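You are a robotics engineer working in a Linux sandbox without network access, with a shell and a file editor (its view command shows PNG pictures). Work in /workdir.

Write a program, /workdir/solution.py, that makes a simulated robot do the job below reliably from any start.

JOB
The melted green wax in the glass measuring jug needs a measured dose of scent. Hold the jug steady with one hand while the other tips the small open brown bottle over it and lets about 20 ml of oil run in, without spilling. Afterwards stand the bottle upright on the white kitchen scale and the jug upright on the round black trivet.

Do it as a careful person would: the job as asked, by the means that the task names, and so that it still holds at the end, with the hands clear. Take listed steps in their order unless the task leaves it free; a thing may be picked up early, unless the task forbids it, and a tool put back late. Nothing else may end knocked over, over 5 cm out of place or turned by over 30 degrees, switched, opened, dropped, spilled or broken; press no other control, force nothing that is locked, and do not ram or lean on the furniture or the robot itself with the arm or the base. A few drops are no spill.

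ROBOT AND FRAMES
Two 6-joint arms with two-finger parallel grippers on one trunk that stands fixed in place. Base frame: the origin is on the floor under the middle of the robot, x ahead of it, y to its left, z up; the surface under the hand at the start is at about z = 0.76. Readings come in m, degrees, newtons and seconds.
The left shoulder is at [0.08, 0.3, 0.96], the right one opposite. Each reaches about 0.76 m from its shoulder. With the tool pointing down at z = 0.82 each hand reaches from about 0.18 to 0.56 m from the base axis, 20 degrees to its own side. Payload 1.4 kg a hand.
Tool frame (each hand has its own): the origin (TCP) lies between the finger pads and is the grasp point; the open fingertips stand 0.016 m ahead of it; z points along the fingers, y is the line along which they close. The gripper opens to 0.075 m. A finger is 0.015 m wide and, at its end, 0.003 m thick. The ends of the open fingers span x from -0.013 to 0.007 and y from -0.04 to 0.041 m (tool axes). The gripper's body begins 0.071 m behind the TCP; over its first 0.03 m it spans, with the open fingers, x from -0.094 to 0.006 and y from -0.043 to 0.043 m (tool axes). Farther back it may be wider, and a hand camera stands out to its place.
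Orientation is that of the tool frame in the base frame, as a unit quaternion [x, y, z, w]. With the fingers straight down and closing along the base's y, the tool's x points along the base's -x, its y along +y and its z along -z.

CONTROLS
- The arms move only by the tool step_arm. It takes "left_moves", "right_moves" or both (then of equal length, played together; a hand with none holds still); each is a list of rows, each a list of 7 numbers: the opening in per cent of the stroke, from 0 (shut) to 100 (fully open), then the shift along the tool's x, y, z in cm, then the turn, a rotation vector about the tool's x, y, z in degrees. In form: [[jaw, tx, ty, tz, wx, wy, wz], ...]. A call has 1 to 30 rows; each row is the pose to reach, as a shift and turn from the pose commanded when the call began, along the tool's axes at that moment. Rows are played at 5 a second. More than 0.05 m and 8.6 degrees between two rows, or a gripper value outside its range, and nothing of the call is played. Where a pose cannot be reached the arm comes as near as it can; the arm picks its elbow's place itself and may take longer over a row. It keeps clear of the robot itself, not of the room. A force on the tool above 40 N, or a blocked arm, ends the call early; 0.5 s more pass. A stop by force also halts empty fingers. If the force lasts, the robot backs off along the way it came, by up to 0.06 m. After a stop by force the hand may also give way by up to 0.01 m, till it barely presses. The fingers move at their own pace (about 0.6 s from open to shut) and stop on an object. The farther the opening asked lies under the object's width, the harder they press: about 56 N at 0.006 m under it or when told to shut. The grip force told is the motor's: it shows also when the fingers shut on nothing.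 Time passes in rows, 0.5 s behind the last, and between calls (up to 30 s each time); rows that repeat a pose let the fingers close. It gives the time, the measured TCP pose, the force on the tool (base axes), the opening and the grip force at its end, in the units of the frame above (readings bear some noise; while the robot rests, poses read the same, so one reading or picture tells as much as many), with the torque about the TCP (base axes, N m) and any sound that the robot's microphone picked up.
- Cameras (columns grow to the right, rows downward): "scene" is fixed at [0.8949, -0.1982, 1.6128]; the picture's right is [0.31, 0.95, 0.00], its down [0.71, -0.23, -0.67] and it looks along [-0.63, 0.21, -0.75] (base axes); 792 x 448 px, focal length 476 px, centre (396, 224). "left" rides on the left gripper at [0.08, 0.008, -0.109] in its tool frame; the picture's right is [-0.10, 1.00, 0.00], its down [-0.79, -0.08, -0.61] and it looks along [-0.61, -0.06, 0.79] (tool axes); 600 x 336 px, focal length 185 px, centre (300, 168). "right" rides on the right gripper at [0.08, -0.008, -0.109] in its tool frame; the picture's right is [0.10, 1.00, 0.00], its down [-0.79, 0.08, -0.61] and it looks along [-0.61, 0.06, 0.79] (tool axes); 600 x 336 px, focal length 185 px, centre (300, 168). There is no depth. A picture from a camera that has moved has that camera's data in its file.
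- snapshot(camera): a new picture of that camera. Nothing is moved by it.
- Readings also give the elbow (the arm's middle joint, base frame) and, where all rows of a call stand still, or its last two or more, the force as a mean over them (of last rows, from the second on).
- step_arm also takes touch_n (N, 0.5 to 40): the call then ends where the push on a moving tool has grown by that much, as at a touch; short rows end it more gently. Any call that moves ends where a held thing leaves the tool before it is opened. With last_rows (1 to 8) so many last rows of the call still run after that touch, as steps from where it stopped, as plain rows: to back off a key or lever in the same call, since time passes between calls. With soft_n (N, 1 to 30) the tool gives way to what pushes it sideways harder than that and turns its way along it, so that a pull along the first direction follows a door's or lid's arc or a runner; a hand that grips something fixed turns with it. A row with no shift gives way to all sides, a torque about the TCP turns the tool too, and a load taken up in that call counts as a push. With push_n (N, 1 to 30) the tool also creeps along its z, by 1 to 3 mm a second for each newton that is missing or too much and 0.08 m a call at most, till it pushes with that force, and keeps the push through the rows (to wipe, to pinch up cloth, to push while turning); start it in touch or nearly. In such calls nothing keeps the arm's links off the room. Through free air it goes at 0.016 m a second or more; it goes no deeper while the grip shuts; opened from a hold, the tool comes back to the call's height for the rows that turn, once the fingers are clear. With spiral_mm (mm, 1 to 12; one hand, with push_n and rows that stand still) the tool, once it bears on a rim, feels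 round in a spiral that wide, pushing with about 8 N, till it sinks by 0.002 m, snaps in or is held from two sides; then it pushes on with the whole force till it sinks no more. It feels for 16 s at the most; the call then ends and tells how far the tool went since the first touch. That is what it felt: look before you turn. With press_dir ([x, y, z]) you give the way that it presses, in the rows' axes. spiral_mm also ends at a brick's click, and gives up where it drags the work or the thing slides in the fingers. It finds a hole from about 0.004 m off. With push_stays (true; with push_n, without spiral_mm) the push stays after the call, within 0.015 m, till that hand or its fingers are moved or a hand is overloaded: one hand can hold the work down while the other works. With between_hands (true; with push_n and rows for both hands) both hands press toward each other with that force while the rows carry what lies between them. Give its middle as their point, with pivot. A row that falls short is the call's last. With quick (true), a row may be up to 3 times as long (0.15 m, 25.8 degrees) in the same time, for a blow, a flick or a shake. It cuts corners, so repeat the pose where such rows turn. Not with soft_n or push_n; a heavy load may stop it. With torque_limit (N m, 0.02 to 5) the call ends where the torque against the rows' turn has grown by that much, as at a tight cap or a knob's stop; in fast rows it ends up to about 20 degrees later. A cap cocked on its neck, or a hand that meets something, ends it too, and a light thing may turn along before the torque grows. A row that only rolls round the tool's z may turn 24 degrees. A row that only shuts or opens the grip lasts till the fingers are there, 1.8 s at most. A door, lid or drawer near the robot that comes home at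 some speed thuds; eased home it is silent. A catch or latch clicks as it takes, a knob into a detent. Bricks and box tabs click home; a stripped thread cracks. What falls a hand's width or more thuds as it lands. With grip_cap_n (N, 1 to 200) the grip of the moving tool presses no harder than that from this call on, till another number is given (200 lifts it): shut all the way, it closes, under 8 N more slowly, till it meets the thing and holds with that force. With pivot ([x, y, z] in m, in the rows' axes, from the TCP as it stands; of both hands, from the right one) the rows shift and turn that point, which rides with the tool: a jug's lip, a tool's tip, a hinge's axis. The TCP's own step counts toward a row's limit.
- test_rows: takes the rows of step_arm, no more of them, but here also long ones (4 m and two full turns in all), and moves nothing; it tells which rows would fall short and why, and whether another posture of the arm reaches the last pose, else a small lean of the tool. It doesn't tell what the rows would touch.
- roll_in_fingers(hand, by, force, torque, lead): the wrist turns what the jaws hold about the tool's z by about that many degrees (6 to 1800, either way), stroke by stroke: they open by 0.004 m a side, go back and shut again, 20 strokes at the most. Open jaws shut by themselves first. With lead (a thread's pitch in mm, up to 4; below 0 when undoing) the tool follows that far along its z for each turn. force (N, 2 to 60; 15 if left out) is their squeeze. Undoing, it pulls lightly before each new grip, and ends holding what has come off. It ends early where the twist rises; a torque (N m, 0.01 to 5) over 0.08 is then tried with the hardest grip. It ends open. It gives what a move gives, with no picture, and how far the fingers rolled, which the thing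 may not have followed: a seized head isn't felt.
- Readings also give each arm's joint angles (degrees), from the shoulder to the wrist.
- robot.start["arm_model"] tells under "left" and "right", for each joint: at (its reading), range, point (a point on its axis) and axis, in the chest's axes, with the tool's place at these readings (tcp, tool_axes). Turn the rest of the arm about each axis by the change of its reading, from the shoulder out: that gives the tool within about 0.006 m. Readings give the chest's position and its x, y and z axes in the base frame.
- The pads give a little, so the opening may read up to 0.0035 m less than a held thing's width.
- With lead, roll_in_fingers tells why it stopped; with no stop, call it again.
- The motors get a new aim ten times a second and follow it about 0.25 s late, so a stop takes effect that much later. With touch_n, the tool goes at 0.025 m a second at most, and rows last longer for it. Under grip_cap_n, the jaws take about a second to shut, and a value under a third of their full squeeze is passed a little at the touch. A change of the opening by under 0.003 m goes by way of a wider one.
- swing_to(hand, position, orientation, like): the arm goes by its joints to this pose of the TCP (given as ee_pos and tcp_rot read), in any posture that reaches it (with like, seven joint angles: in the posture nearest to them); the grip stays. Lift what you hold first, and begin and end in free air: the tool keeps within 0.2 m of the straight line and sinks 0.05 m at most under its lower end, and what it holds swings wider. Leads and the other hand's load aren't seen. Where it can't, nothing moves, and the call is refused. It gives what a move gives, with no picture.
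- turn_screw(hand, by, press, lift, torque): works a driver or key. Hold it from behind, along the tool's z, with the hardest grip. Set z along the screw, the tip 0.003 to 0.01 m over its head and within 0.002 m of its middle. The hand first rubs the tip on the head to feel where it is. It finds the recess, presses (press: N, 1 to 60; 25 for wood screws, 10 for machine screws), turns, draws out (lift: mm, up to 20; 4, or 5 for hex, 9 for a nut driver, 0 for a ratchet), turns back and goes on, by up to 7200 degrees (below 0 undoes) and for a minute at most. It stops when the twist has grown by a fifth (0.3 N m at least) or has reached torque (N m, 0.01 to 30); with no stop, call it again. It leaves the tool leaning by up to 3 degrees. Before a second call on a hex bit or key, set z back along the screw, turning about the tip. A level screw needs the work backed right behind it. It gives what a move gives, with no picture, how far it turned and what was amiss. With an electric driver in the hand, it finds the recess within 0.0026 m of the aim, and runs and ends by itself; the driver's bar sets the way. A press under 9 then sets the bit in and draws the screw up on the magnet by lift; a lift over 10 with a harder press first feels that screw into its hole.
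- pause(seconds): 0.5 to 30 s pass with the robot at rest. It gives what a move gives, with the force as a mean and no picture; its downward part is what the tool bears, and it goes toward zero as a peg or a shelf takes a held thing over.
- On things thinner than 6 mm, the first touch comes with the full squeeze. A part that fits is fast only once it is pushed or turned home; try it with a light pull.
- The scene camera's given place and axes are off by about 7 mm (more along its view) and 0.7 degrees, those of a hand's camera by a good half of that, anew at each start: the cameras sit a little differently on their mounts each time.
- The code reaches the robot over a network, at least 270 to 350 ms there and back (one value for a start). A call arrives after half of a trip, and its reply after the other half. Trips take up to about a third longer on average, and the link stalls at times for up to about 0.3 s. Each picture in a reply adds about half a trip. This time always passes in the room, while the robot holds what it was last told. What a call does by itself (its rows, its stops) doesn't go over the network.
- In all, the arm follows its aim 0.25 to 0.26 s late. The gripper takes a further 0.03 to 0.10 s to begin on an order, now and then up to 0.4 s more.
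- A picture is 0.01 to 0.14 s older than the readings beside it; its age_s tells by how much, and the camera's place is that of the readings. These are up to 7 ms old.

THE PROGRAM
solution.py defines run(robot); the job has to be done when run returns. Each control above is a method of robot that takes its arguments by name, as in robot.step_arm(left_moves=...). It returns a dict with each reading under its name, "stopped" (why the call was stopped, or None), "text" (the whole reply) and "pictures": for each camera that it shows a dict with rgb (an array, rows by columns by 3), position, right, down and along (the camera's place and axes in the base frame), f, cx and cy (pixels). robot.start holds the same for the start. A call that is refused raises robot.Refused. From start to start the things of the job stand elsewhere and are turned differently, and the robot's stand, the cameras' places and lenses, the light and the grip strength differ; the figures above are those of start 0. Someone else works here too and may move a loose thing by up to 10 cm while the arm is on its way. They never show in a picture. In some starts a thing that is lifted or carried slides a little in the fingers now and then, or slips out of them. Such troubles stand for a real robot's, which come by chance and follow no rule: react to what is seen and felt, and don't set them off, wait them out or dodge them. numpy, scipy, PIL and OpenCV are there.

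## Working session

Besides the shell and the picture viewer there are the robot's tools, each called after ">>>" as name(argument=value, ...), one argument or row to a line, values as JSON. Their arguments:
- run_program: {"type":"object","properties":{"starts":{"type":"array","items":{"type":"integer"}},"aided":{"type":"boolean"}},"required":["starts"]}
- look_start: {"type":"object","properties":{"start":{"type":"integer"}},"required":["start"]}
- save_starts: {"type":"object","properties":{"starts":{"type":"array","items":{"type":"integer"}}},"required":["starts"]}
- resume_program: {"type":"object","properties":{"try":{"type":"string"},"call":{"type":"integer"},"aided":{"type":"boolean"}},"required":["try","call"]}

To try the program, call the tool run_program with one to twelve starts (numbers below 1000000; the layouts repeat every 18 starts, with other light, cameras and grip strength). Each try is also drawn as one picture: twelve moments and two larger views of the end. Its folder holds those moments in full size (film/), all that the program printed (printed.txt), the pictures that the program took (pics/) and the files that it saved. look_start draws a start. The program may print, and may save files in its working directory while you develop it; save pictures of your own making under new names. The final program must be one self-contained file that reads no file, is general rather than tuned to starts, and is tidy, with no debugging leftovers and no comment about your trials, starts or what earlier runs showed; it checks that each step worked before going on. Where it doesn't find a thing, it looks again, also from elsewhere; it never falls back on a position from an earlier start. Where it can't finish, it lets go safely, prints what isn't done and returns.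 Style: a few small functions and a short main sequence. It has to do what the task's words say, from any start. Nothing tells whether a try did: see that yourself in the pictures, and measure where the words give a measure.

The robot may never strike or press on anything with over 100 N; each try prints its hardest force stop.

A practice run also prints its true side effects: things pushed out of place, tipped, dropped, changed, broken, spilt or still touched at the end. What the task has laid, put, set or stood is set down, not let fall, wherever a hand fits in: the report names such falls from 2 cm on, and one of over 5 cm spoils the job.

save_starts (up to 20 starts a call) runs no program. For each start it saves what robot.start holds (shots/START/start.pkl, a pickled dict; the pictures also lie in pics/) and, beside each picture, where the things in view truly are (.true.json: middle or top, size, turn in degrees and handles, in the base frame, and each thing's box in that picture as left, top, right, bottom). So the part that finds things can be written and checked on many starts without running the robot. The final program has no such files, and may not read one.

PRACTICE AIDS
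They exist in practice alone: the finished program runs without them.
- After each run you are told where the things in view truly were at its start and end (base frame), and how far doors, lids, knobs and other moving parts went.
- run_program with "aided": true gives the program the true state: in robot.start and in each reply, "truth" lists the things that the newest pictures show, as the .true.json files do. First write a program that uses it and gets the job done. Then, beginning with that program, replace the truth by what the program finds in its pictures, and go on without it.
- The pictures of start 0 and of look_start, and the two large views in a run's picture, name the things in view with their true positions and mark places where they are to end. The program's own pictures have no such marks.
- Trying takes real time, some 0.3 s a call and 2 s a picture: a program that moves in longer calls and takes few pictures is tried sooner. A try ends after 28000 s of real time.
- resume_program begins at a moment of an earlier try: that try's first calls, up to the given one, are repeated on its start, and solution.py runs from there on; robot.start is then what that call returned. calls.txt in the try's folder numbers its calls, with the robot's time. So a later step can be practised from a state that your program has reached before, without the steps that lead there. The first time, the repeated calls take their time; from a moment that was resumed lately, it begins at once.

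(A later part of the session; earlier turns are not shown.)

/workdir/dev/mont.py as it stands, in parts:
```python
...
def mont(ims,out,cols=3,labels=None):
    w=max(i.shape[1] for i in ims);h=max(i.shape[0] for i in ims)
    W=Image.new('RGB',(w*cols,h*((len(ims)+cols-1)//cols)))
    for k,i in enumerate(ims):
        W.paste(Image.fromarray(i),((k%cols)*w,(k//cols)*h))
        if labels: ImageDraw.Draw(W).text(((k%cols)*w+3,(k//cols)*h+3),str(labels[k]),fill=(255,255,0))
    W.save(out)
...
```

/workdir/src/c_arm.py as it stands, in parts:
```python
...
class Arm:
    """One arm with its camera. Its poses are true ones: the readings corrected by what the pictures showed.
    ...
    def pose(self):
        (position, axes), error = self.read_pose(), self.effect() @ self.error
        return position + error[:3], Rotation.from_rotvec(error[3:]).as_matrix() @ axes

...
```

```bash
cd /workdir; cat src/c_arm.py src/d_job.py src/z_dev.py
```

```text
# ---------------------------------------------------------------- moving

class Arm:
    """One arm with its camera. Its poses are true ones: the readings corrected by what the pictures showed.

    The correction has twelve numbers with a covariance: an offset for each joint, and a further shift and
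    turn of the hand. Each picture of things that stand level on the table improves them.
    """

    def __init__(self, robot, side):
        self.robot, self.side, self.reading = robot, side, robot.start
        self.jaw, self.mount, self.held, self.grasp = 100, np.zeros(3), None, None
        model, joints = robot.start['arm_model'][side], [0, 1, 3, 4, 5, 6]
        chest = np.array(robot.start['chest position'])
        self.home, self.limits, self.axes = (np.array(model[key], float)[joints] for key in ('at', 'range', 'axis'))
        self.pivots = np.array(model['point'])[joints] + chest
        self.tool = np.array(model['tcp']) + chest, Rotation.from_matrix(np.transpose(model['tool_axes'])).as_matrix()
        self.error = np.zeros(12)
        self.cov = np.diag(np.r_[np.radians([1, 1, 1.2, 4, 2, 2.5]), [0.004] * 3, np.radians([0.5] * 3)] ** 2)

    def forward(self, angles):
        """The tool's position and axes at these joint angles, and the Jacobian."""
        rotation, shift, lines = np.eye(3), np.zeros(3), []
        for axis, pivot, angle in zip(self.axes, self.pivots, angles - self.home):
            lines.append((rotation @ axis, rotation @ pivot + shift))
            step = turn(axis, angle)
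            rotation, shift = rotation @ step, shift + rotation @ (pivot - step @ pivot)
        position, (axes, pivots) = rotation @ self.tool[0] + shift, np.swapaxes(lines, 0, 1)
        return position, rotation @ self.tool[1], np.vstack([np.cross(axes, position - pivots).T, axes.T])

    def solve(self, position, axes):
        """Joint angles for a pose and their least distance from a limit (negative: out of reach)."""
        angles, weight = self.home.copy(), np.repeat([1, 0.2], 3)
        for _ in range(50):
            at, facing, jacobian = self.forward(angles)
            miss = weight * np.r_[position - at, Rotation.from_matrix(axes @ facing.T).as_rotvec()]
            if np.linalg.norm(miss) < 5e-4:
                angles = wrapped(angles - self.limits.mean(1)) + self.limits.mean(1)
                return angles, np.min([angles - self.limits[:, 0], self.limits[:, 1] - angles])
            jacobian *= weight[:, None]
            step = np.degrees(jacobian.T @ np.linalg.solve(jacobian @ jacobian.T + 1e-4 * np.eye(6), miss))
            angles += step * min(1, 20 / np.abs(step).max())
            angles[2] = np.clip(angles[2], *self.limits[2])
        return angles, -np.inf

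    def margin(self, *poses):
        return min(self.solve(*pose)[1] for pose in poses)

    def bearing(self, place):
        """The direction from the shoulder to a place."""
        return azimuth_of(place[:3] - self.pivots[0])

    def effect(self, angles=None):
        """The matrix that turns the twelve error numbers into the hand's shift and turn."""
        angles = np.delete(self.reading[self.side + '_joint angles'], 2) if angles is None else angles
        jacobian = self.forward(angles)[2]
        jacobian[:3] -= self.forward(self.home)[2][:3]
        return np.hstack([jacobian, np.eye(6)])

    def read_pose(self):
        return np.array(self.reading[self.side + '_ee_pos']), Rotation.from_quat(self.reading[self.side + '_tcp_rot']).as_matrix()

    def pose(self):
        (position, axes), error = self.read_pose(), self.effect() @ self.error
        return position + error[:3], Rotation.from_rotvec(error[3:]).as_matrix() @ axes

    @property
    def width(self):
        return self.reading[self.side + '_grip_width']

    def play(self, rows, **options):
        self.reading = self.robot.step_arm(**{self.side + '_moves': [[self.jaw, *map(float, row)] for row in rows]}, **options)
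        if self.held and self.width < 0.5 * self.grasp.width:
            raise Slipped(self)
        if self.reading['stopped']:
            raise Trouble(f"the {self.side} arm was stopped: {self.reading['stopped']}")

    def follow(self, poses, speed=0.15):
        """Go smoothly through the poses, at about that many metres a second."""
        path = [self.read_pose()]
        for position, axes in poses:
            error = self.effect(self.solve(position, axes)[0]) @ self.error
            path.append((position - error[:3], Rotation.from_rotvec(-error[3:]).as_matrix() @ axes))
        positions, turns = np.array([pose[0] for pose in path]), Rotation.from_matrix([pose[1] for pose in path])
        lengths = np.maximum(np.linalg.norm(np.diff(positions, axis=0), axis=1), 0.25 * (turns[1:] * turns[:-1].inv()).magnitude())
        run = np.r_[0, np.cumsum(lengths + 1e-6)]
        count = int(np.ceil(run[-1] / speed * 5 * np.pi / 2)) + 1
        marks = np.minimum(run[-1] * (1 - np.cos(np.linspace(0, np.pi, count + 1))) / 2, run[-1])
        positions, turns = np.stack([np.interp(marks, run, x) for x in positions.T], 1), Slerp(run, turns)(marks)
        for first in range(0, count, 30):
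            rest, back = slice(first + 1, first + 31), turns[first].inv()
            self.play(np.c_[100 * back.apply(positions[rest] - positions[first]), (back * turns[rest]).as_rotvec(degrees=True)])
        self.cov[6:, 6:] += np.diag(np.repeat([0.005, 0.012], 3) ** 2) * run[-1]

    def move(self, position, axes, within=0.006, speed=0.15):
        """Go to a pose, and make up for what the soft joints leave undone."""
        for _ in range(5):
            self.follow([(position, axes)], speed)
            at, facing = self.pose()
            if max(np.linalg.norm(at - position), 0.12 * Rotation.from_matrix(axes @ facing.T).magnitude()) < within:
                break

    def rise(self, height):
        """Go straight up to that height of the tool, if it is lower."""
        position, axes = self.pose()
        if position[2] < height:
            self.move(np.r_[position[:2], height], axes, within=0.012)

    def grip(self, jaw, force=200):
        self.jaw = jaw
        self.play(np.zeros((4, 6)), grip_cap_n=force)

    def view(self):
        """A new picture, with its camera where it is thought to be and the gripper masked."""
        view = View(self.robot.snapshot(camera=self.side)['pictures'][self.side])
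        position, axes = self.read_pose()
        view.at += axes @ self.mount
        for side in (1, -1):
            view.hide((FINGER + [0, (self.width - 0.075) / 2, 0]) * [1, side, 1] @ axes.T + position)
        view.clear[222:] = 0
        view.shift(self.effect() @ self.error, position)
        return view

    def find_mount(self):
        """Find where the camera really sits on the hand from the open fingertips, against two backgrounds."""
        view, (position, axes) = View(self.robot.snapshot(camera=self.side)['pictures'][self.side]), self.read_pose()
        view.rgb = np.maximum(view.rgb, self.robot.start['pictures'][self.side]['rgb'])
        view.at, view.axes = (view.at - position) @ axes, view.axes @ axes
        shifts = grid(np.zeros(4), x=(0.008, 0.001), y=(0.008, 0.001), z=(0.016, 0.004))
        shifts[:, :3] = shifts[:, :3] @ view.axes
        guess = shifts[view.scores(FINGERTIPS, shifts).argmax()]
        (shift,), (share,), _, _ = fit(view, [(FINGERTIPS, guess)], [0.005, 0.005, 0.005, 0], (4, 3, 2, 2))
        if share < 0.45:
            raise Trouble(f"the {self.side} camera does not show the fingers")
        self.mount = -shift[:3]

    def locate(self, view, guesses, span):
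        """Find things within span of their guessed places, and learn the arm's error from them."""
        effect, found = self.effect(), []
        for thing, guess in guesses:
            places = grid(guess, x=(span, 0.004), y=(span, 0.004))
            scores = view.scores(thing, places)
            if scores.max() > thing.least:
                found.append((thing, places[scores.argmax()]))
        before, camera = effect @ self.cov @ effect.T, (view.at, view.axes)
        while found:
            view.at, view.axes = camera
            places, shares, error, after = fit(view, found, [0.015, 0.015, 0, 8], (7, 5, 3, 2, 2), before, self.pose()[0])
            if min(shares) > 0.45:
                gain = self.cov @ effect.T @ np.linalg.inv(before)
                self.error, self.cov = self.error + gain @ error, self.cov - gain @ (before - after) @ gain.T
                return {thing.name: place for (thing, _), place in zip(found, places)}
            found.pop(np.argmin(shares))
        return {}

    def place_of_held(self):
        position, axes = self.pose()
        return np.r_[position + axes @ self.grasp.offset, azimuth_of(axes @ self.grasp.axes[:, 0])]

    def pose_to_hold(self, place, tilt=np.eye(3)):
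        """The tool's pose that puts the held thing at a place, tilted about its foot."""
        axes = tilt @ turn(UP, place[3]) @ self.grasp.axes.T
        return place[:3] - axes @ self.grasp.offset, axes


# ---------------------------------------------------------------- the job

# The held thing's foot and axes in the tool frame, and the grip's width.
Grasp = namedtuple('Grasp', 'offset axes width')

WORK_AREA = np.array([0.45, 0.03, TABLE, 0])
POUR_PLACE = np.array([0.43, 0.03, TABLE + 0.045, 76])
POUR_WAY, POUR_SPIN = 135, 45
BOTTLE_PITCH, BOTTLE_GRIP_HEIGHT = 55, 0.051
HOLD_PITCH = -44
SURVEY = {'left': [(0.41, 0.22, -15, 8), (0.38, 0.12, 0, 0), (0.36, 0.33, -30, 10)],
          'right': [(0.40, -0.16, 20, 15), (0.42, -0.05, 10, 10), (0.36, -0.28, 30, 10)]}
SIDE_OF = {'jug': (0.1, 0.25), 'bottle': (-0.08, 0.24), 'trivet': (-0.03, 0.2), 'scale': (-0.28, 0.15)}


def survey(arm, things, wanted):
    """Look over the table from above, from one viewpoint after another, till the wanted things are found."""
    found = {}
    for x, y, heading, pitch in SURVEY[arm.side]:
        arm.rise(TABLE + 0.19)
        arm.move(np.array([x, y, TABLE + 0.24]), attitude(heading, pitch), within=0.03)
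        if not arm.mount.any():
            arm.find_mount()
        view, guesses = arm.view(), []
        for thing in things:
            middle, half = SIDE_OF[thing.name]
            places = grid(WORK_AREA + [0, middle + (0.12 if thing is JUG else 0), 0, 0], x=(0.17, 0.006), y=(half, 0.006))
            guesses.append((thing, places[view.scores(thing, places).argmax()]))
        found |= arm.locate(view, guesses, 0.012)
        note('survey', arm, found)
        if all(thing.name in found for thing in wanted):
            return found
    raise Trouble("cannot find the " + " and the ".join(thing.name for thing in wanted if thing.name not in found))


def pose_to_see(arm, target, heading, distance):
    """A pose whose camera shows the target from that far, as much from above as the arm can."""
    for pitch in range(0, 41, 8):
        axes = attitude(heading, pitch)
        position = target - axes @ (distance * turn([0, 1, 0], -18)[:, 2] + [0.08, 0, -0.109])
        if arm.margin((position, axes)) > 8:
            break
    return position, axes


def take_hold(arm, thing, place, force, widths):
    """Shut the fingers on a thing that stands at that place; say whether they hold it."""
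    arm.grip(0, force)
    if not widths[0] < arm.width < widths[1]:
        arm.grip(100)
        return False
    position, axes = arm.pose()
    arm.held, arm.grasp = thing, Grasp((place[:3] - position) @ axes, axes.T @ turn(UP, place[3]), arm.width)
    note('hold', arm, {thing.name: place})
    return True


def take_bottle(arm, bottle):
    heading = arm.bearing(bottle)
    axes = attitude(heading, BOTTLE_PITCH)
    arm.move(bottle[:3] + BOTTLE_GRIP_HEIGHT * UP - 0.13 * axes[:, 2] + 0.06 * UP, axes, within=0.015)
    for gap in (0.13, 0.08, 0.04, 0):
        arm.move(bottle[:3] + BOTTLE_GRIP_HEIGHT * UP - gap * axes[:, 2], axes, within=0.004 + gap / 12, speed=0.08)
        found = arm.locate(arm.view(), [(BOTTLE, bottle)], 0.012 + gap / 6)
        note('bottle %.2f' % gap, arm, found)
        if not found:
            raise Trouble("lost sight of the bottle")
        bottle = found['bottle']
    if not take_hold(arm, BOTTLE, np.r_[bottle[:3], heading], 35, (0.036, 0.046)):
        raise Trouble("the fingers missed the bottle")
    arm.move(*arm.pose_to_hold(arm.place_of_held() + [0, 0, 0.045, 0]), within=0.01, speed=0.08)
    note('lifted', arm, {'bottle': arm.place_of_held()}, True)


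def study_jug(arm, jug):
    """The jug's place with its handle's direction, from two views."""
    for swing in (-30, 35):
        arm.move(*pose_to_see(arm, jug[:3] + WAX_HEIGHT * UP, arm.bearing(jug) + swing, 0.26), within=0.03)
        found = arm.locate(arm.view(), [(JUG, jug)], 0.04)
        note('jug view', arm, found)
        jug = found.get('jug', jug)
    return np.r_[jug[:3], true_handle()]


def handle_pose(jug, reverse, pitch, above=0.0):
    return jug[:3] + 0.079 * toward(jug[3]) + (0.075 + above) * UP, attitude(jug[3] + 180 * reverse, pitch)


def take_jug(arm, jug, reverse, pitch):
    position, axes = arm.pose()
    start = azimuth_of(axes[:, 1]) - 90
    goal = arm.bearing(jug) + wrapped(jug[3] + 180 * reverse - arm.bearing(jug))
    hover = handle_pose(jug, reverse, pitch, 0.07)
    arm.follow([((position + hover[0]) / 2 + 0.01 * UP, attitude((start + goal) / 2, max(pitch, 10))), hover])
    for above in (0.07, 0):
        arm.move(*handle_pose(jug, reverse, pitch, above), within=0.004 + above / 12, speed=0.08)
        found = arm.locate(arm.view(), [(JUG, jug)], 0.02)
        note('jug %.2f' % above, arm, found)
        jug = np.r_[found.get('jug', jug)[:3], jug[3]]
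    if not take_hold(arm, JUG, jug, 200, (0.007, 0.016)):
        raise Trouble("the fingers missed the handle")
    note('gripped', arm, {'jug': arm.place_of_held()}, True)


def set_down(arm, place):
    """Lower the held thing onto its place till the arm feels it bear, and let go."""
    arm.move(*arm.pose_to_hold(place + [0, 0, 0.018, 0]), within=0.005, speed=0.08)
    note('over', arm, {arm.held.name: arm.place_of_held()}, True)
    for step in range(11):
        arm.play([np.r_[-0.4 * arm.read_pose()[1].T @ UP, 0, 0, 0]] * 2)
        note('down', arm, {arm.held.name: arm.place_of_held()}, True)
    arm.held = None
    arm.grip(100)
    note('open', arm, {}, True)


def turn_jug(arm, jug, trivet):
    """Turn the jug on the table so that its handle points to the left."""
    reverse, pitch = max([(0, 10), (0, 20), (1, 25), (0, 27)],
                         key=lambda style: min(12, arm.margin(handle_pose(jug, *style), handle_pose(jug, *style, 0.07))))
    take_jug(arm, jug, reverse, pitch)
    goal = np.array([np.clip(jug[0], 0.38, 0.47), max(jug[1], trivet[1] + 0.15), TABLE, 0])
    goal[3] = arm.bearing(goal) + 111
    start = np.r_[jug[:3], goal[3] + (jug[3] - goal[3] + (60 if reverse else 300)) % 360 - (60 if reverse else 300)]
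    lift = np.array([0, 0, 0.022, 0])
    arm.move(*arm.pose_to_hold(start + lift), speed=0.08)
    note('lifted', arm, {'jug': arm.place_of_held()}, True)
    arm.follow([arm.pose_to_hold(np.r_[start[:3] + min(1, 3 * share) * (goal - start)[:3], start[3] + share * (goal - start)[3]] + lift)
                for share in np.linspace(0, 1, 13)[1:]], 0.12)
    set_down(arm, goal)
    arm.rise(TABLE + 0.15)
    return goal


def pour_pose(arm, jug, tilt):
    """The tool's pose with the bottle tipped that far and its lip over the jug."""
    height, back = (np.interp(tilt, [0, 30, 50, 60, 70, 78, 85], values) for values in (
        [0.14, 0.115, 0.08, 0.067, 0.056, 0.048, 0.04], [0.07, 0.05, 0.025, 0.012, 0.01, 0.01, 0.01]))
    tipped, way = turn(toward(POUR_WAY + 90), tilt), toward(POUR_WAY)
    lip = jug[:3] + (RIM_HEIGHT + height) * UP - back * way
    return arm.pose_to_hold(np.r_[lip - tipped @ (BOTTLE_HEIGHT * UP + 0.009 * way), POUR_WAY - POUR_SPIN], tipped)


def pour(left, right):
    jug = left.place_of_held()
    right.rise(pour_pose(right, jug, 0)[0][2])
    right.move(*pour_pose(right, jug + np.r_[-0.04 * toward(POUR_WAY), 0], 0))
    note('p0', right, {'bottle': right.place_of_held()}, True)
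    for tilt in (15, 30, 45, 60, 70):
        right.follow([pour_pose(right, jug, tilt)], 0.08)
        note('p%d' % tilt, right, {'bottle': right.place_of_held()}, True)
    right.move(*pour_pose(right, jug, 72), within=0.004)
    for tilt in range(73, 87):
        right.follow([pour_pose(right, jug, tilt)], 0.05)
        note('p%d' % tilt, right, {'bottle': right.place_of_held()}, True)
        note('level', left, {}, True)
    for wait in range(3):
        right.play(np.zeros((5, 6)))
        note('level', left, {}, True)
    right.follow([pour_pose(right, jug, tilt) for tilt in (78, 70)], 0.1)
    note('level', left, {}, True)
    right.follow([pour_pose(right, jug, tilt) for tilt in (60, 45, 30, 15, 0)], 0.1)
    note('level', left, {}, True)


def run(robot):
    left, right = Arm(robot, 'left'), Arm(robot, 'right')
    near_left = survey(left, [JUG, TRIVET, SCALE], [JUG, TRIVET])
    jug = study_jug(left, near_left['jug'])
    near_right = survey(right, [BOTTLE, TRIVET, SCALE], [BOTTLE, TRIVET, SCALE])
    left.move(np.array([0.38, 0.33, TABLE + 0.22]), attitude(0, 10), within=0.03)
    take_bottle(right, near_right['bottle'])
    right.move(*right.pose_to_hold(np.array([0.45, -0.23, TABLE + 0.05, 10])), within=0.02)
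    if left.margin(handle_pose(jug, 0, HOLD_PITCH), handle_pose(jug, 0, HOLD_PITCH, 0.07)) < 6:
        jug = turn_jug(left, jug, near_left['trivet'])
    take_jug(left, jug, 0, HOLD_PITCH)
    left.move(*left.pose_to_hold(left.place_of_held() + [0, 0, 0.045, 0]), within=0.01, speed=0.08)
    note('lifted', left, {'jug': left.place_of_held()}, True)
    left.move(*left.pose_to_hold(POUR_PLACE), speed=0.1)
    note('there', left, {'jug': left.place_of_held()}, True)
    pour(left, right)
    scale = near_right['scale']
    pan = np.r_[scale[:3] + 0.018 * toward(scale[3]) + STAND_HEIGHT * UP, right.bearing(scale)]
    right.move(*right.pose_to_hold(pan + [0, 0, 0.13, 0]), within=0.02)
    set_down(right, pan)
    position, axes = right.pose()
    right.move(position - 0.09 * axes[:, 2], axes, within=0.02, speed=0.08)
    right.move(pan[:3] + [-0.1, 0, 0.2], attitude(0, 15), within=0.03)
    note('scale', right, {}, True)
    trivet = near_left['trivet']
    set_down(left, np.r_[trivet[:3] + STAND_HEIGHT * UP, left.bearing(trivet) + 115])
    left.rise(TABLE + 0.2)
    note('end', left, {}, True)


# ---- DEV ONLY
import pickle
LOG = []
TRUTH = {}
class Spy:
    def __init__(self, robot):
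        self.robot, self.start, self.Refused = robot, robot.start, robot.Refused
        self.last = robot.start; self.take(robot.start); LOG.append(('start', None, robot.start))
    def take(self, reply):
        for t in reply.get('truth') or []:
            if 'centre' not in t: continue
            c = np.array(t['centre'], float); y = t.get('yaw', 0); n = t['name']
            if n == 'glass measuring jug': TRUTH['jug'] = np.r_[c + 0.02 * toward(y) - 0.049 * UP, wrapped(y + 180), t.get('tilt', 0)]
            if n == 'trivet': TRUTH['trivet'] = np.r_[c - 0.009 * UP, 0, 0]
            if n == 'kitchen scale': TRUTH['scale'] = np.r_[c - 0.009 * UP, wrapped(y + 90), 0]
            if n == 'fragrance oil bottle': TRUTH['bottle'] = np.r_[c - 0.0565 * UP, 0, t.get('tilt', 0)]
    def step_arm(self, **k):
        self.last = self.robot.step_arm(**k); LOG.append(('step', k, {a: b for a, b in self.last.items() if a != 'truth'})); return self.last
    def snapshot(self, **k):
        r = self.robot.snapshot(**k); self.take(r); LOG.append(('snap', k, {**self.last, **r})); return r
def true_handle():
    return TRUTH['jug'][3]
def note(tag, arm, found, snap=False):
    if snap: arm.robot.snapshot(camera=arm.side)
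    LOG.append(('note', tag, dict(side=arm.side, error=arm.error.copy(), cov=arm.cov.copy(), mount=arm.mount, found=dict(found), grasp=arm.grasp and tuple(arm.grasp), held=arm.held and arm.held.name, truth=dict(TRUTH))))
    e = arm.effect() @ arm.error
    with np.printoptions(precision=1, suppress=True, linewidth=200):
        print('%5.1f %s %-11s' % (arm.robot.last['time_s'], arm.side[0], tag), 'e', e[:3] * 1000, np.degrees(e[3:]), 'w %.1f' % (1000 * arm.width), 'F', np.array(arm.reading[arm.side + '_force']),
              *['| %s z%.1f' % (n, 1000 * (p[2] - TABLE)) + (' off %s tilt %.0f' % ((p[:3] - TRUTH[n][:3]) * 1000, TRUTH[n][4]) if n in TRUTH else '') for n, p in found.items()])
_run = run
def run(robot):
    try:
        _run(Spy(robot))
    finally:
        pickle.dump(LOG, open('log.pkl', 'wb'))
```

```bash
cd /workdir; ls dev runs runs/009_start14 | head -100; cat dev/t1.py dev/mont.py
```

```text
dev:
__pycache__
an.py
an2.py
arr.py
arr2.py
arr3.py
avg.py
cal.py
clear.py
clear2.py
clear3.py
collect1.py
fing.py
fing2.py
fr.py
kin.py
layouts.pkl
mont.py
mot.py
pourplan.py
t1.py
t2.py
t3.py
t4.py
t5.py
truecam.py
v0.py

runs:
002_start1
003_start1
004_start1
005_start0
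007_start15
007_start9
008_start15
008_start9
009_start14

runs/009_start14:
calls.txt
film
film.png
log.pkl
pics
printed.txt
solution.py
import sys; sys.path.insert(0,'/workdir/dev')
exec(open('/workdir/src/a_head.py').read()+open('/workdir/src/b_vis.py').read())
from mont import *
import time
np.set_printoptions(precision=2,suppress=True,linewidth=200)
def tplaces(T):
    o={}
    for t in T:
        if 'centre' not in t: continue
        c=np.array([*t['centre'][:2],0.76]); y=t.get('yaw',0)
        if t['name']=='glass measuring jug': o['jug']=np.r_[c+0.0195*toward(y),wrapped(y+180)]
        if t['name']=='trivet': o['trivet']=np.r_[c,0]
        if t['name']=='kitchen scale': o['scale']=np.r_[c,wrapped(y+90)]
        if t['name']=='fragrance oil bottle': o['bottle']=np.r_[c,0]
    return o
REG={'jug':([.45,.25,TABLE,0],.18,.2),'bottle':([.47,-.05,TABLE,0],.18,.25),'trivet':([.43,0,TABLE,0],.18,.2),'scale':([.48,-.25,TABLE,0],.15,.15)}
if __name__=='__main__':
    S=pickle.load(open('/tmp/S.pkl','rb'))
    for k,(p,T) in enumerate(S):
        v=View(p); o=tplaces(T.values()); row=[]
        for th in (JUG,BOTTLE,TRIVET,SCALE):
            c,a,b=REG[th.name]; G=grid(c,x=(a,.005),y=(b,.005)); s=v.scores(th,G); d=np.linalg.norm((G-o[th.name])[:,:2],axis=1)
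            row.append('%s %.2f(%2.0f) %.2f%s'%(th.name[0],s[d<.02].max(),1000*d[d<.02][s[d<.02].argmax()],s[d>.04].max(),'!' if s[d<.02].max()<s[d>.04].max()+.05 else ' '))
        print('%2d'%k,' | '.join(row),v.table_colour.round())
import sys,pickle,numpy as np
from PIL import Image,ImageDraw
def mont(ims,out,cols=3,labels=None):
    w=max(i.shape[1] for i in ims);h=max(i.shape[0] for i in ims)
    W=Image.new('RGB',(w*cols,h*((len(ims)+cols-1)//cols)))
    for k,i in enumerate(ims):
        W.paste(Image.fromarray(i),((k%cols)*w,(k//cols)*h))
        if labels: ImageDraw.Draw(W).text(((k%cols)*w+3,(k//cols)*h+3),str(labels[k]),fill=(255,255,0))
    W.save(out)
def pics(run,cam=None):
    import glob
    f=glob.glob(f'/workdir/runs/{run}*/**/log.pkl',recursive=True)[0]
    return [(t,c,p,r) for t,r in pickle.load(open(f,'rb')) for c,p in r['pictures'].items() if cam is None or c in cam]
```

```bash
cd /workdir; cat > dev/lg.py <<'E'
import sys; sys.path.insert(0,'/workdir/dev')
exec(''.join(open('/workdir/src/'+f).read() for f in ('a_head.py','b_vis.py','c_arm.py')))
from mont import *
import glob,time
np.set_printoptions(precision=2,suppress=True,linewidth=200)
class FakeRobot:
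    def __init__(s,start): s.start=start; s.pic=None
    def snapshot(s,camera): return s.pic
def load(run):
    f=glob.glob(f'/workdir/runs/{run}*/log.pkl')[0]
    return pickle.load(open(f,'rb'))
def shots(run):
    """list of (tag, side, snapdata, note) for each snap, with the following note"""
    L=load(run); out=[]; 
    for i,(k,t,d) in enumerate(L):
        if k=='snap':
            n=next(((tt,dd) for kk,tt,dd in L[i+1:] if kk=='note'),(None,None))
            out.append((n[0],t['camera'],d,n[1]))
    return L[0][2],out
def arm_for(start,side,d,n):
    r=FakeRobot(start); r.pic=d; a=Arm(r,side); a.reading=d
    if n and n['side']==side:
        a.error,a.cov,a.mount=n['error'].copy(),n['cov'].copy(),n['mount']
        if n['grasp']:
            from collections import namedtuple
            a.grasp=namedtuple('G','offset axes width')(*n['grasp'][:3])
    return a
E
cat > /tmp/a.py <<'E'
exec(open('/workdir/dev/lg.py').read())
start,S=shots('009')
print([(i,s[0],s[1][0]) for i,s in enumerate(S)])
lv=[s for s in S if s[0]=='level']
ims=[s[2]['pictures']['left']['rgb'] for s in lv]
mont([ims[i] for i in (0,6,9,12,15,18)],'/tmp/m.png',2)
E
python3 /tmp/a.py
```

```text
[(0, 'survey', 'l'), (1, 'survey', 'l'), (2, 'jug view', 'l'), (3, 'jug view', 'l'), (4, 'survey', 'r'), (5, 'survey', 'r'), (6, 'bottle 0.13', 'r'), (7, 'bottle 0.08', 'r'), (8, 'bottle 0.04', 'r'), (9, 'bottle 0.00', 'r'), (10, 'lifted', 'r'), (11, 'jug 0.07', 'l'), (12, 'jug 0.00', 'l'), (13, 'gripped', 'l'), (14, 'lifted', 'l'), (15, 'over', 'l'), (16, 'down', 'l'), (17, 'down', 'l'), (18, 'down', 'l'), (19, 'down', 'l'), (20, 'down', 'l'), (21, 'down', 'l'), (22, 'down', 'l'), (23, 'down', 'l'), (24, 'down', 'l'), (25, 'down', 'l'), (26, 'down', 'l'), (27, 'open', 'l'), (28, 'jug 0.07', 'l'), (29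, 'jug 0.00', 'l'), (30, 'gripped', 'l'), (31, 'lifted', 'l'), (32, 'there', 'l'), (33, 'p0', 'r'), (34, 'p15', 'r'), (35, 'p30', 'r'), (36, 'p45', 'r'), (37, 'p60', 'r'), (38, 'p70', 'r'), (39, 'p73', 'r'), (40, 'level', 'l'), (41, 'p74', 'r'), (42, 'level', 'l'), (43, 'p75', 'r'), (44, 'level', 'l'), (45, 'p76', 'r'), (46, 'level', 'l'), (47, 'p77', 'r'), (48, 'level', 'l'), (49, 'p78', 'r'), (50, 'level', 'l'), (51, 'p79', 'r'), (52, 'level', 'l'), (53, 'p80', 'r'), (54, 'level', 'l'), (55, 'p81', 'r'), (56, 'level', 'l'), (57, 'p82', 'r'), (58, 'level', 'l'), (59, 'p83', 'r'), (60, 'level', 'l'), (61, 'p84', 'r'), (62, 'level', 'l'), (63, 'p85', 'r'), (64, 'level', 'l'), (65, 'p86', 'r'), (66, 'level', 'l'), (67, 'level', 'l'), (68, 'level', 'l'), (69, 'level', 'l'), (70, 'level', 'l'), (71, 'level', 'l'), (72, 'over', 'r'), (73, 'down', 'r'), (74, 'down', 'r'), (75, 'down', 'r'), (76, 'down', 'r'), (77, 'down', 'r'), (78, 'down', 'r'), (79, 'down', 'r'), (80, 'down', 'r'), (81, 'down', 'r'), (82, 'down', 'r'), (83, 'down', 'r'), (84, 'open', 'r'), (85, 'scale', 'r'), (86, 'over', 'l'), (87, 'down', 'l'), (88, 'down', 'l'), (89, 'down', 'l'), (90, 'down', 'l'), (91, 'down', 'l'), (92, 'down', 'l'), (93, 'down', 'l'), (94, 'down', 'l'), (95, 'down', 'l'), (96, 'down', 'l'), (97, 'down', 'l'), (98, 'open', 'l'), (99, 'end', 'l')]
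```

View /tmp/m.png

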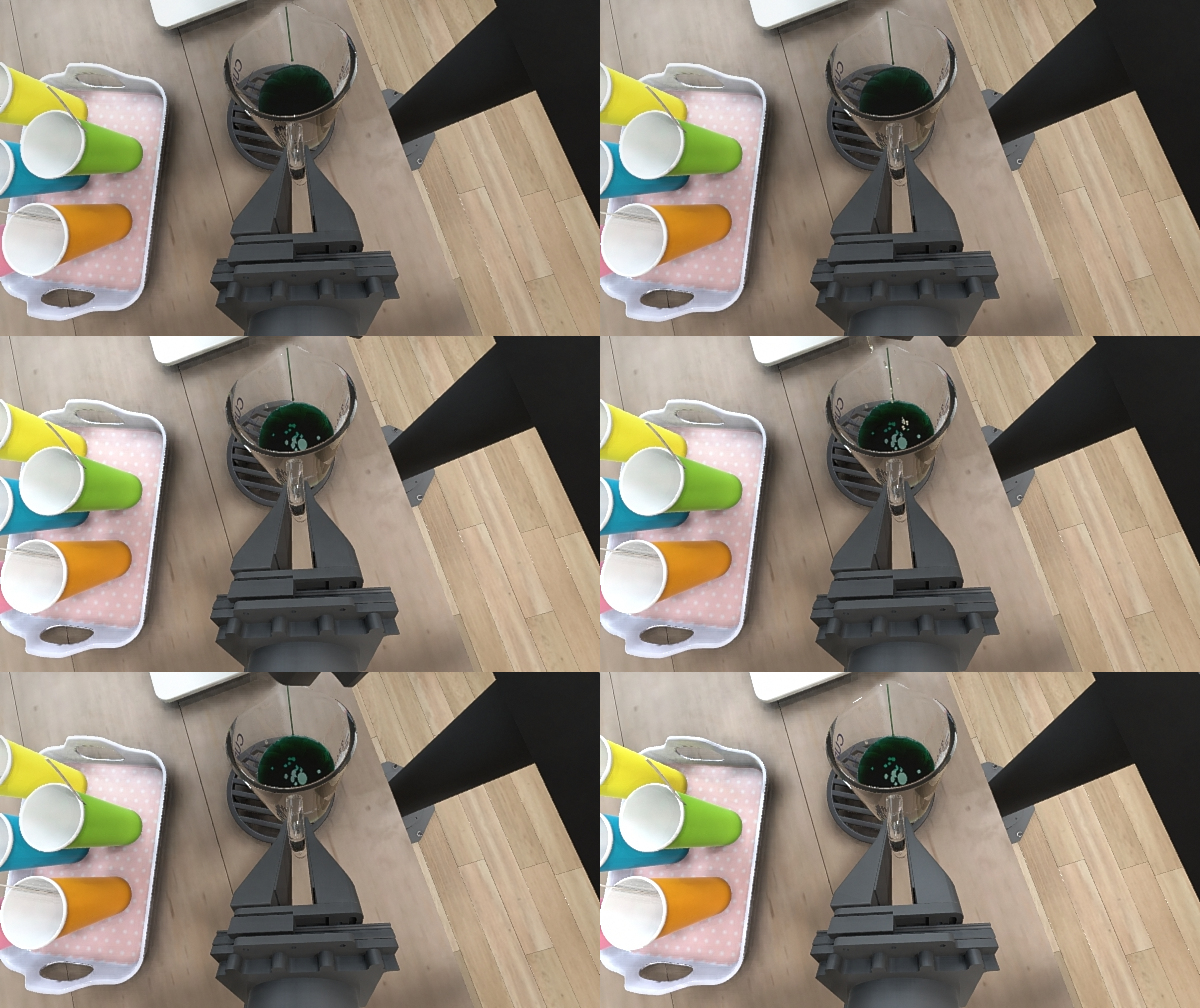

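```bash
cd /workdir; cat > /tmp/a.py <<'E'
exec(open('/workdir/dev/lg.py').read())
start,S=shots('009')
lv=[s for s in S if s[0]=='level']
ims=[s[2]['pictures']['left']['rgb'] for s in lv]
z=lambda im:cv2.resize(im[0:150,215:375],None,fx=3,fy=3,interpolation=cv2.INTER_CUBIC)
mont([z(ims[i]) for i in (0,6,8,11,15,18)],'/tmp/m.png',3)
for s,im in zip(lv,ims):
    r=im[:,:,0].astype(float)
    out=[]
    for cols in (slice(280,288),slice(298,306)):
        p=r[50:80,cols].mean(1); hi=p[:6].mean(); lo=p[-4:].mean()
        out.append(50+np.sum(np.clip((p-lo)/(hi-lo),0,1)))
    print('%.1f'%s[2]['time_s'],np.round(out,2), s[2]['left_ee_pos'], s[2]['left_force'],s[2]['left_grip_width'], s[3]['truth']['jug'])
E
python3 /tmp/a.py
```

```text
164.4 [65.93 65.74] [0.455, 0.1007, 0.8868] [-0.7, 0.3, -4.0] 0.0121 [ 0.43  0.03  0.79 76.   12.  ]
167.1 [65.93 65.86] [0.455, 0.1006, 0.8866] [-1.0, 1.1, -3.6] 0.0121 [ 0.43  0.03  0.79 76.   12.  ]
169.3 [65.94 65.84] [0.4549, 0.1006, 0.8865] [-1.2, -0.2, -4.0] 0.0121 [ 0.43  0.03  0.79 76.   12.  ]
171.7 [66.   65.97] [0.4549, 0.1006, 0.8864] [-1.1, 0.5, -2.9] 0.0121 [ 0.43  0.03  0.79 76.   12.  ]
174.0 [66.14 66.1 ] [0.4549, 0.1005, 0.8864] [-0.9, 0.0, -3.5] 0.0121 [ 0.43  0.03  0.79 76.   12.  ]
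176.3 [66.74 67.37] [0.4548, 0.1005, 0.8863] [-1.1, -0.6, -4.0] 0.0121 [ 0.43  0.03  0.79 76.   14.  ]
178.6 [66.77 67.38] [0.4548, 0.1004, 0.8863] [-0.8, 1.6, -3.2] 0.0121 [ 0.43  0.03  0.79 76.   14.  ]
181.0 [66.88 67.87] [0.4548, 0.1004, 0.8863] [-0.4, -0.4, -2.8] 0.0121 [ 0.43  0.03  0.79 76.   14.  ]
183.5 [67.15 66.79] [0.4548, 0.1004, 0.8863] [-1.8, -0.1, -2.9] 0.0121 [ 0.43  0.03  0.79 76.   14.  ]
185.8 [67.07 66.85] [0.4548, 0.1004, 0.8863] [-0.4, 0.1, -3.8] 0.0121 [ 0.43  0.03  0.79 76.   14.  ]
188.3 [66.8  66.88] [0.4548, 0.1003, 0.8863] [-1.2, 0.4, -3.7] 0.0121 [ 0.43  0.03  0.79 76.   14.  ]
190.7 [67.15 66.87] [0.4548, 0.1003, 0.8863] [-1.1, 1.2, -3.5] 0.0121 [ 0.43  0.03  0.79 76.   14.  ]
193.0 [65.93 65.7 ] [0.4548, 0.1003, 0.8863] [-0.9, -0.1, -2.3] 0.0121 [ 0.43  0.03  0.79 76.   14.  ]
195.3 [64.91 64.88] [0.4548, 0.1003, 0.8863] [-0.9, 0.8, -3.5] 0.0121 [ 0.43  0.03  0.79 76.   14.  ]
198.3 [64.57 64.72] [0.4548, 0.1002, 0.8863] [-0.7, 0.9, -4.0] 0.0121 [ 0.43  0.03  0.79 76.   14.  ]
200.7 [64.58 64.55] [0.4548, 0.1002, 0.8863] [-1.4, -0.2, -3.9] 0.0121 [ 0.43  0.03  0.79 76.   14.  ]
203.1 [64.58 64.58] [0.4548, 0.1002, 0.8863] [-0.9, -1.1, -3.7] 0.0121 [ 0.43  0.03  0.79 76.   14.  ]
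206.0 [64.64 64.37] [0.4548, 0.1001, 0.8863] [-0.6, 0.3, -3.6] 0.0121 [ 0.43  0.03  0.79 76.   14.  ]
212.6 [65.18 65.13] [0.4544, 0.0998, 0.8864] [-0.5, 0.7, -3.5] 0.0121 [ 0.43  0.03  0.79 76.   14.  ]
```

View /tmp/m.png

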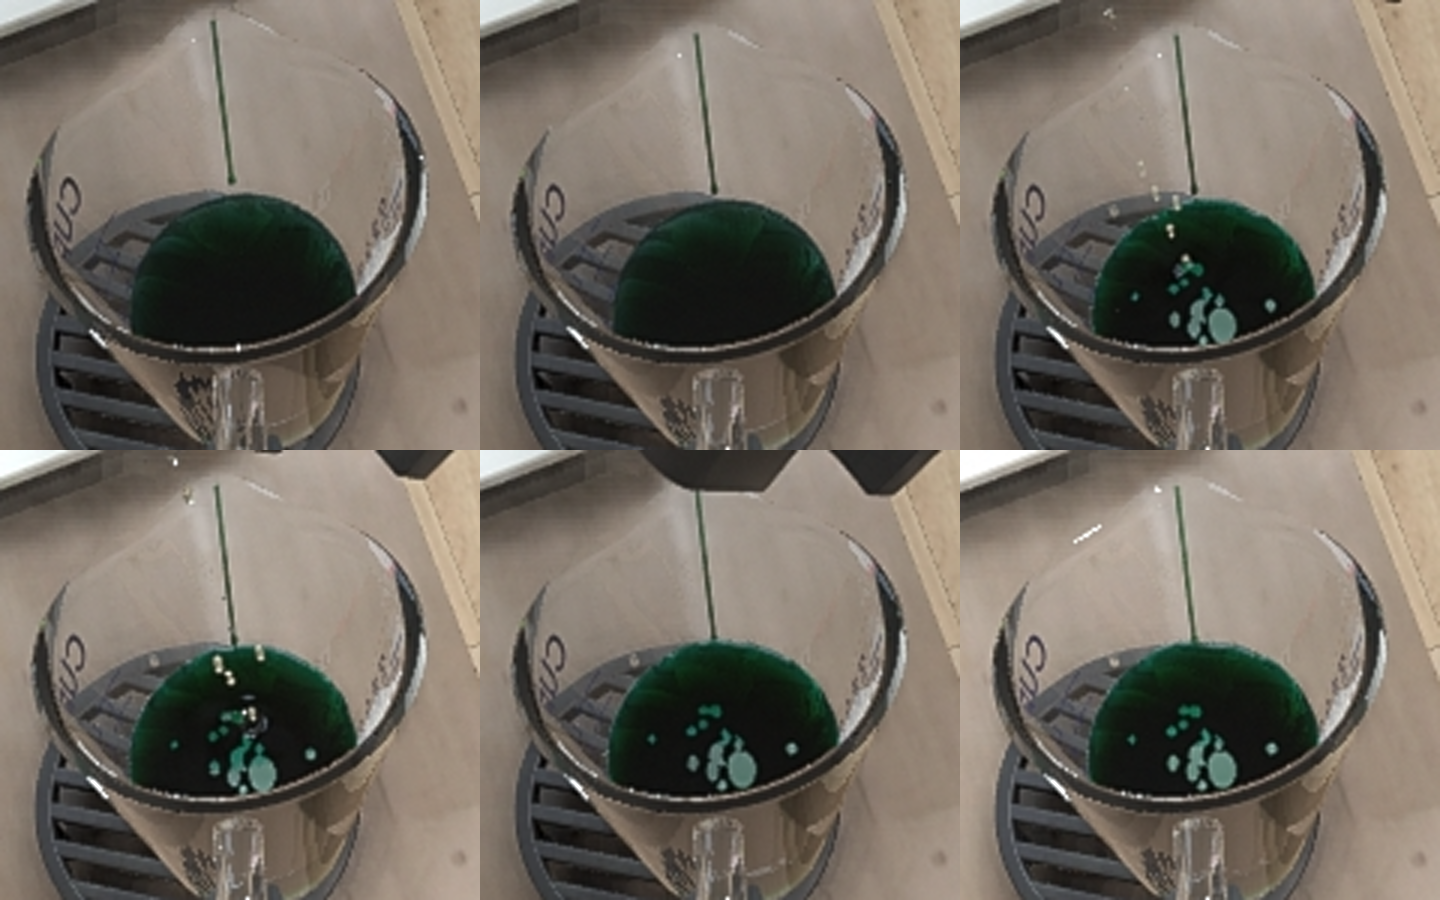

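```bash
cd /workdir; cat > /tmp/a.py <<'E'
exec(open('/workdir/dev/lg.py').read())
start,S=shots('009')
lv=[s for s in S if s[0]=='level']
ims=[s[2]['pictures']['left']['rgb'] for s in lv]
z=lambda im:cv2.resize(im[0:125,250:342],None,fx=3,fy=3,interpolation=cv2.INTER_CUBIC)
mont([z(i) for i in ims[4:16]],'/tmp/m.png',6,list(range(4,16)))
print(lv[0][2]['truth'])
def cross(p,lo,hi): return np.sum(np.clip((p-lo)/(hi-lo),0,1))
for k,(s,im) in enumerate(zip(lv,ims)):
    r=im[:,:,0].astype(float)
    L=r[94:102,250:268].mean(0); R=r[94:102,326:340].mean(0)[::-1]
    print(k,'%.2f %.2f'%(250+cross(L,L[-3:].mean(),L[:5].mean()),340-cross(R,R[-3:].mean(),R[:3].mean())), r[4:22,282:292].min(1).round())
rt=[s for s in S if s[1]=='right' and s[0][0]=='p']
for s in rt:
    a=arm_for(start,'right',s[2],s[3]); p,R=a.pose(); ax=R@a.grasp.axes[:,2]
    print(s[0],'%.1f est tilt %.2f'%(s[2]['time_s'],np.degrees(np.arccos(ax[2]))), s[3]['truth']['bottle'][4],end=' | ')
E
python3 /tmp/a.py
```

```text
[{'name': 'glass measuring jug', 'centre': [0.438, 0.05, 0.84], 'size': [0.145, 0.104, 0.099], 'yaw': -104.0, 'tilt': 12, 'foot_top_z': [0.776, 0.904]}, {'name': 'fragrance oil bottle', 'centre': [0.475, -0.024, 0.946], 'size': [0.042, 0.042, 0.113], 'yaw': -120.0, 'tilt': 71, 'foot_top_z': [0.9, 0.993]}, {'name': 'kitchen scale pan', 'top': [0.498, -0.25, 0.778], 'size': [0.146, 0.14], 'yaw': -90.0}, {'name': 'trivet', 'top': [0.457, 0.019, 0.778], 'size': [0.102, 0.102], 'yaw': 150.0}, {'name': 'trivet', 'centre': [0.457, 0.019, 0.769], 'size': [0.15, 0.15, 0.018], 'yaw': 150.0, 'tilt': 0, 'foot_top_z': [0.76, 0.778]}, {'name': 'candle wick', 'centre': [0.668, -0.016, 0.828], 'corners': [[0.695, -0.01, 0.78], [0.695, -0.01, 0.77], [0.636, -0.034, 0.881], [0.636, -0.034, 0.881]], 'top_z':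 0.881}, {'name': 'wicked paper cup', 'centre': [0.696, -0.008, 0.804], 'size': [0.072, 0.072, 0.081], 'yaw': -50.0, 'tilt': 0, 'foot_top_z': [0.764, 0.845]}, {'name': 'kitchen scale', 'centre': [0.48, -0.25, 0.769], 'size': [0.17, 0.22, 0.018], 'yaw': -90.0, 'tilt': 0, 'foot_top_z': [0.76, 0.778]}, {'name': 'wicked paper cup', 'centre': [0.737, 0.084, 0.804], 'size': [0.072, 0.072, 0.081], 'yaw': -10.0, 'tilt': 0, 'foot_top_z': [0.764, 0.845]}, {'name': 'candle wick', 'centre': [0.748, 0.056, 0.836], 'corners': [[0.763, 0.021, 0.894], [0.742, 0.081, 0.78], [0.74, 0.082, 0.77], [0.763, 0.021, 0.894]], 'top_z': 0.894}, {'name': 'wicked paper cup', 'centre': [0.767, -0.099, 0.804], 'size': [0.072, 0.072, 0.081], 'yaw': -65.0, 'tilt': 0, 'foot_top_z': [0.764, 0.845]}, {'name': 'polka dot tray', 'centre': [0.753, 0.021, 0.78], 'size': [0.336, 0.221, 0.04], 'yaw': -112.0, 'tilt': 0, 'foot_top_z': [0.76, 0.8]}, {'name': 'kitchen scale tare button', 'centre': [0.394, -0.305, 0.779], 'handles': [[0.394, -0.305, 0.781]], 'moves': 'slides', 'axis': [0.0, 0.0, -1.0], 'now': -0.0, 'shut_open': [0.0, 0.002]}, {'name': 'wicked paper cup', 'centre': [0.783, -0.009, 0.804], 'size': [0.072, 0.072, 0.081], 'yaw': 35.0, 'tilt': 0, 'foot_top_z': [0.764, 0.845]}, {'name': 'candle wick', 'centre': [0.798, 0.019, 0.84], 'corners': [[0.813, 0.049, 0.908], [0.813, 0.049, 0.908], [0.786, -0.007, 0.77], [0.786, -0.007, 0.78]], 'top_z': 0.908}, {'name': 'candle wick', 'centre': [0.835, 0.042, 0.837], 'corners': [[0.839, 0.064, 0.77], [0.839, 0.064, 0.77], [0.832, 0.013, 0.902], [0.832, 0.013, 0.902]], 'top_z': 0.902}]
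0 259.52 332.31 [132. 139. 128.  79.  75.  74.  73.  71.  70.  65.  68.  77.  70.  72.  68.  68.  69.  68.]
1 259.55 332.31 [150. 158. 154.  89.  83.  85.  83.  81.  75.  74.  77.  84.  77.  75.  76.  75.  76.  73.]
2 259.52 332.18 [147. 156. 160.  89.  82.  85.  80.  78.  75.  74.  77.  84.  75.  74.  76.  74.  74.  73.]
3 259.56 332.18 [147. 154. 159.  92.  77.  82.  78.  76.  78.  76.  80.  80.  75.  73.  76.  73.  73.  73.]
4 259.61 332.21 [142. 148. 146. 146.  81.  79.  82.  74.  74.  74.  81.  74.  73.  72.  73.  73.  71.  69.]
5 260.56 332.04 [104. 110. 115. 125. 127. 148. 149. 103.  71.  73.  72.  72.  72.  72.  74.  91.  81.  80.]
6 260.58 332.05 [103. 109. 114. 123. 125. 143. 146. 104.  71.  73.  72.  74.  72.  72.  74.  90.  77.  77.]
7 260.13 332.15 [103. 112. 116. 124. 129. 151. 150. 117.  78.  77.  76.  76.  77.  76.  76.  85.  80.  78.]
8 259.96 332.20 [100. 107. 111. 119. 125. 144. 146. 129.  78.  75.  76.  78.  75.  75.  76.  92.  79.  79.]
9 259.97 332.41 [104. 110. 116. 122. 127. 149. 151. 132.  80.  76.  77.  79.  78.  77.  79.  96.  82.  82.]
10 259.76 332.37 [105. 110. 115. 122. 127. 151. 152. 135.  79.  77.  76.  77.  77.  77.  78.  96.  82.  82.]
11 258.91 332.59 [104. 112. 114. 123. 129. 153. 155. 139.  82.  79.  81.  81.  80.  80.  82. 100.  90.  87.]
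12 258.95 332.65 [100. 100. 104. 112. 117. 143. 146. 126.  77.  74.  76.  75.  74.  74.  77.  93.  82.  81.]
13 258.60 332.71 [39. 40. 40. 39. 40. 37. 36. 49. 78. 75. 70. 72. 72. 72. 74. 90. 81. 78.]
14 258.38 333.07 [40. 39. 39. 40. 40. 40. 36. 39. 53. 85. 76. 76. 74. 74. 74. 92. 81. 79.]
15 258.41 332.96 [40. 40. 40. 39. 39. 40. 39. 33. 41. 61. 83. 77. 75. 74. 76. 91. 80. 79.]
16 258.48 333.04 [45. 44. 44. 44. 45. 44. 44. 38. 38. 45. 82. 89. 82. 79. 82. 96. 86. 84.]
17 258.45 332.98 [116. 120. 124. 132. 137. 160. 162. 158.  93.  87.  86.  85.  85.  86.  96.  98.  91.  89.]
18 258.50 332.96 [114. 122. 124. 132. 135. 156. 157. 165. 106.  91.  92.  87.  87.  85.  93.  95.  94.  91.]
p0 145.1 est tilt 0.26 1.0 | p15 148.2 est tilt 13.50 12.0 | p30 151.4 est tilt 30.16 29.0 | p45 154.3 est tilt 44.68 43.0 | p60 157.4 est tilt 60.14 59.0 | p70 160.1 est tilt 69.81 69.0 | p73 164.4 est tilt 72.47 71.0 | p74 167.1 est tilt 74.43 73.0 | p75 169.3 est tilt 74.95 74.0 | p76 171.7 est tilt 76.08 75.0 | p77 174.0 est tilt 76.86 76.0 | p78 176.3 est tilt 78.10 77.0 | p79 178.6 est tilt 78.98 78.0 | p80 181.0 est tilt 80.34 79.0 | p81 183.5 est tilt 81.13 80.0 | p82 185.8 est tilt 81.50 81.0 | p83 188.3 est tilt 83.57 83.0 | p84 190.7 est tilt 84.12 83.0 | p85 193.0 est tilt 84.84 84.0 | p86 195.3 est tilt 86.21 85.0 | 
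```

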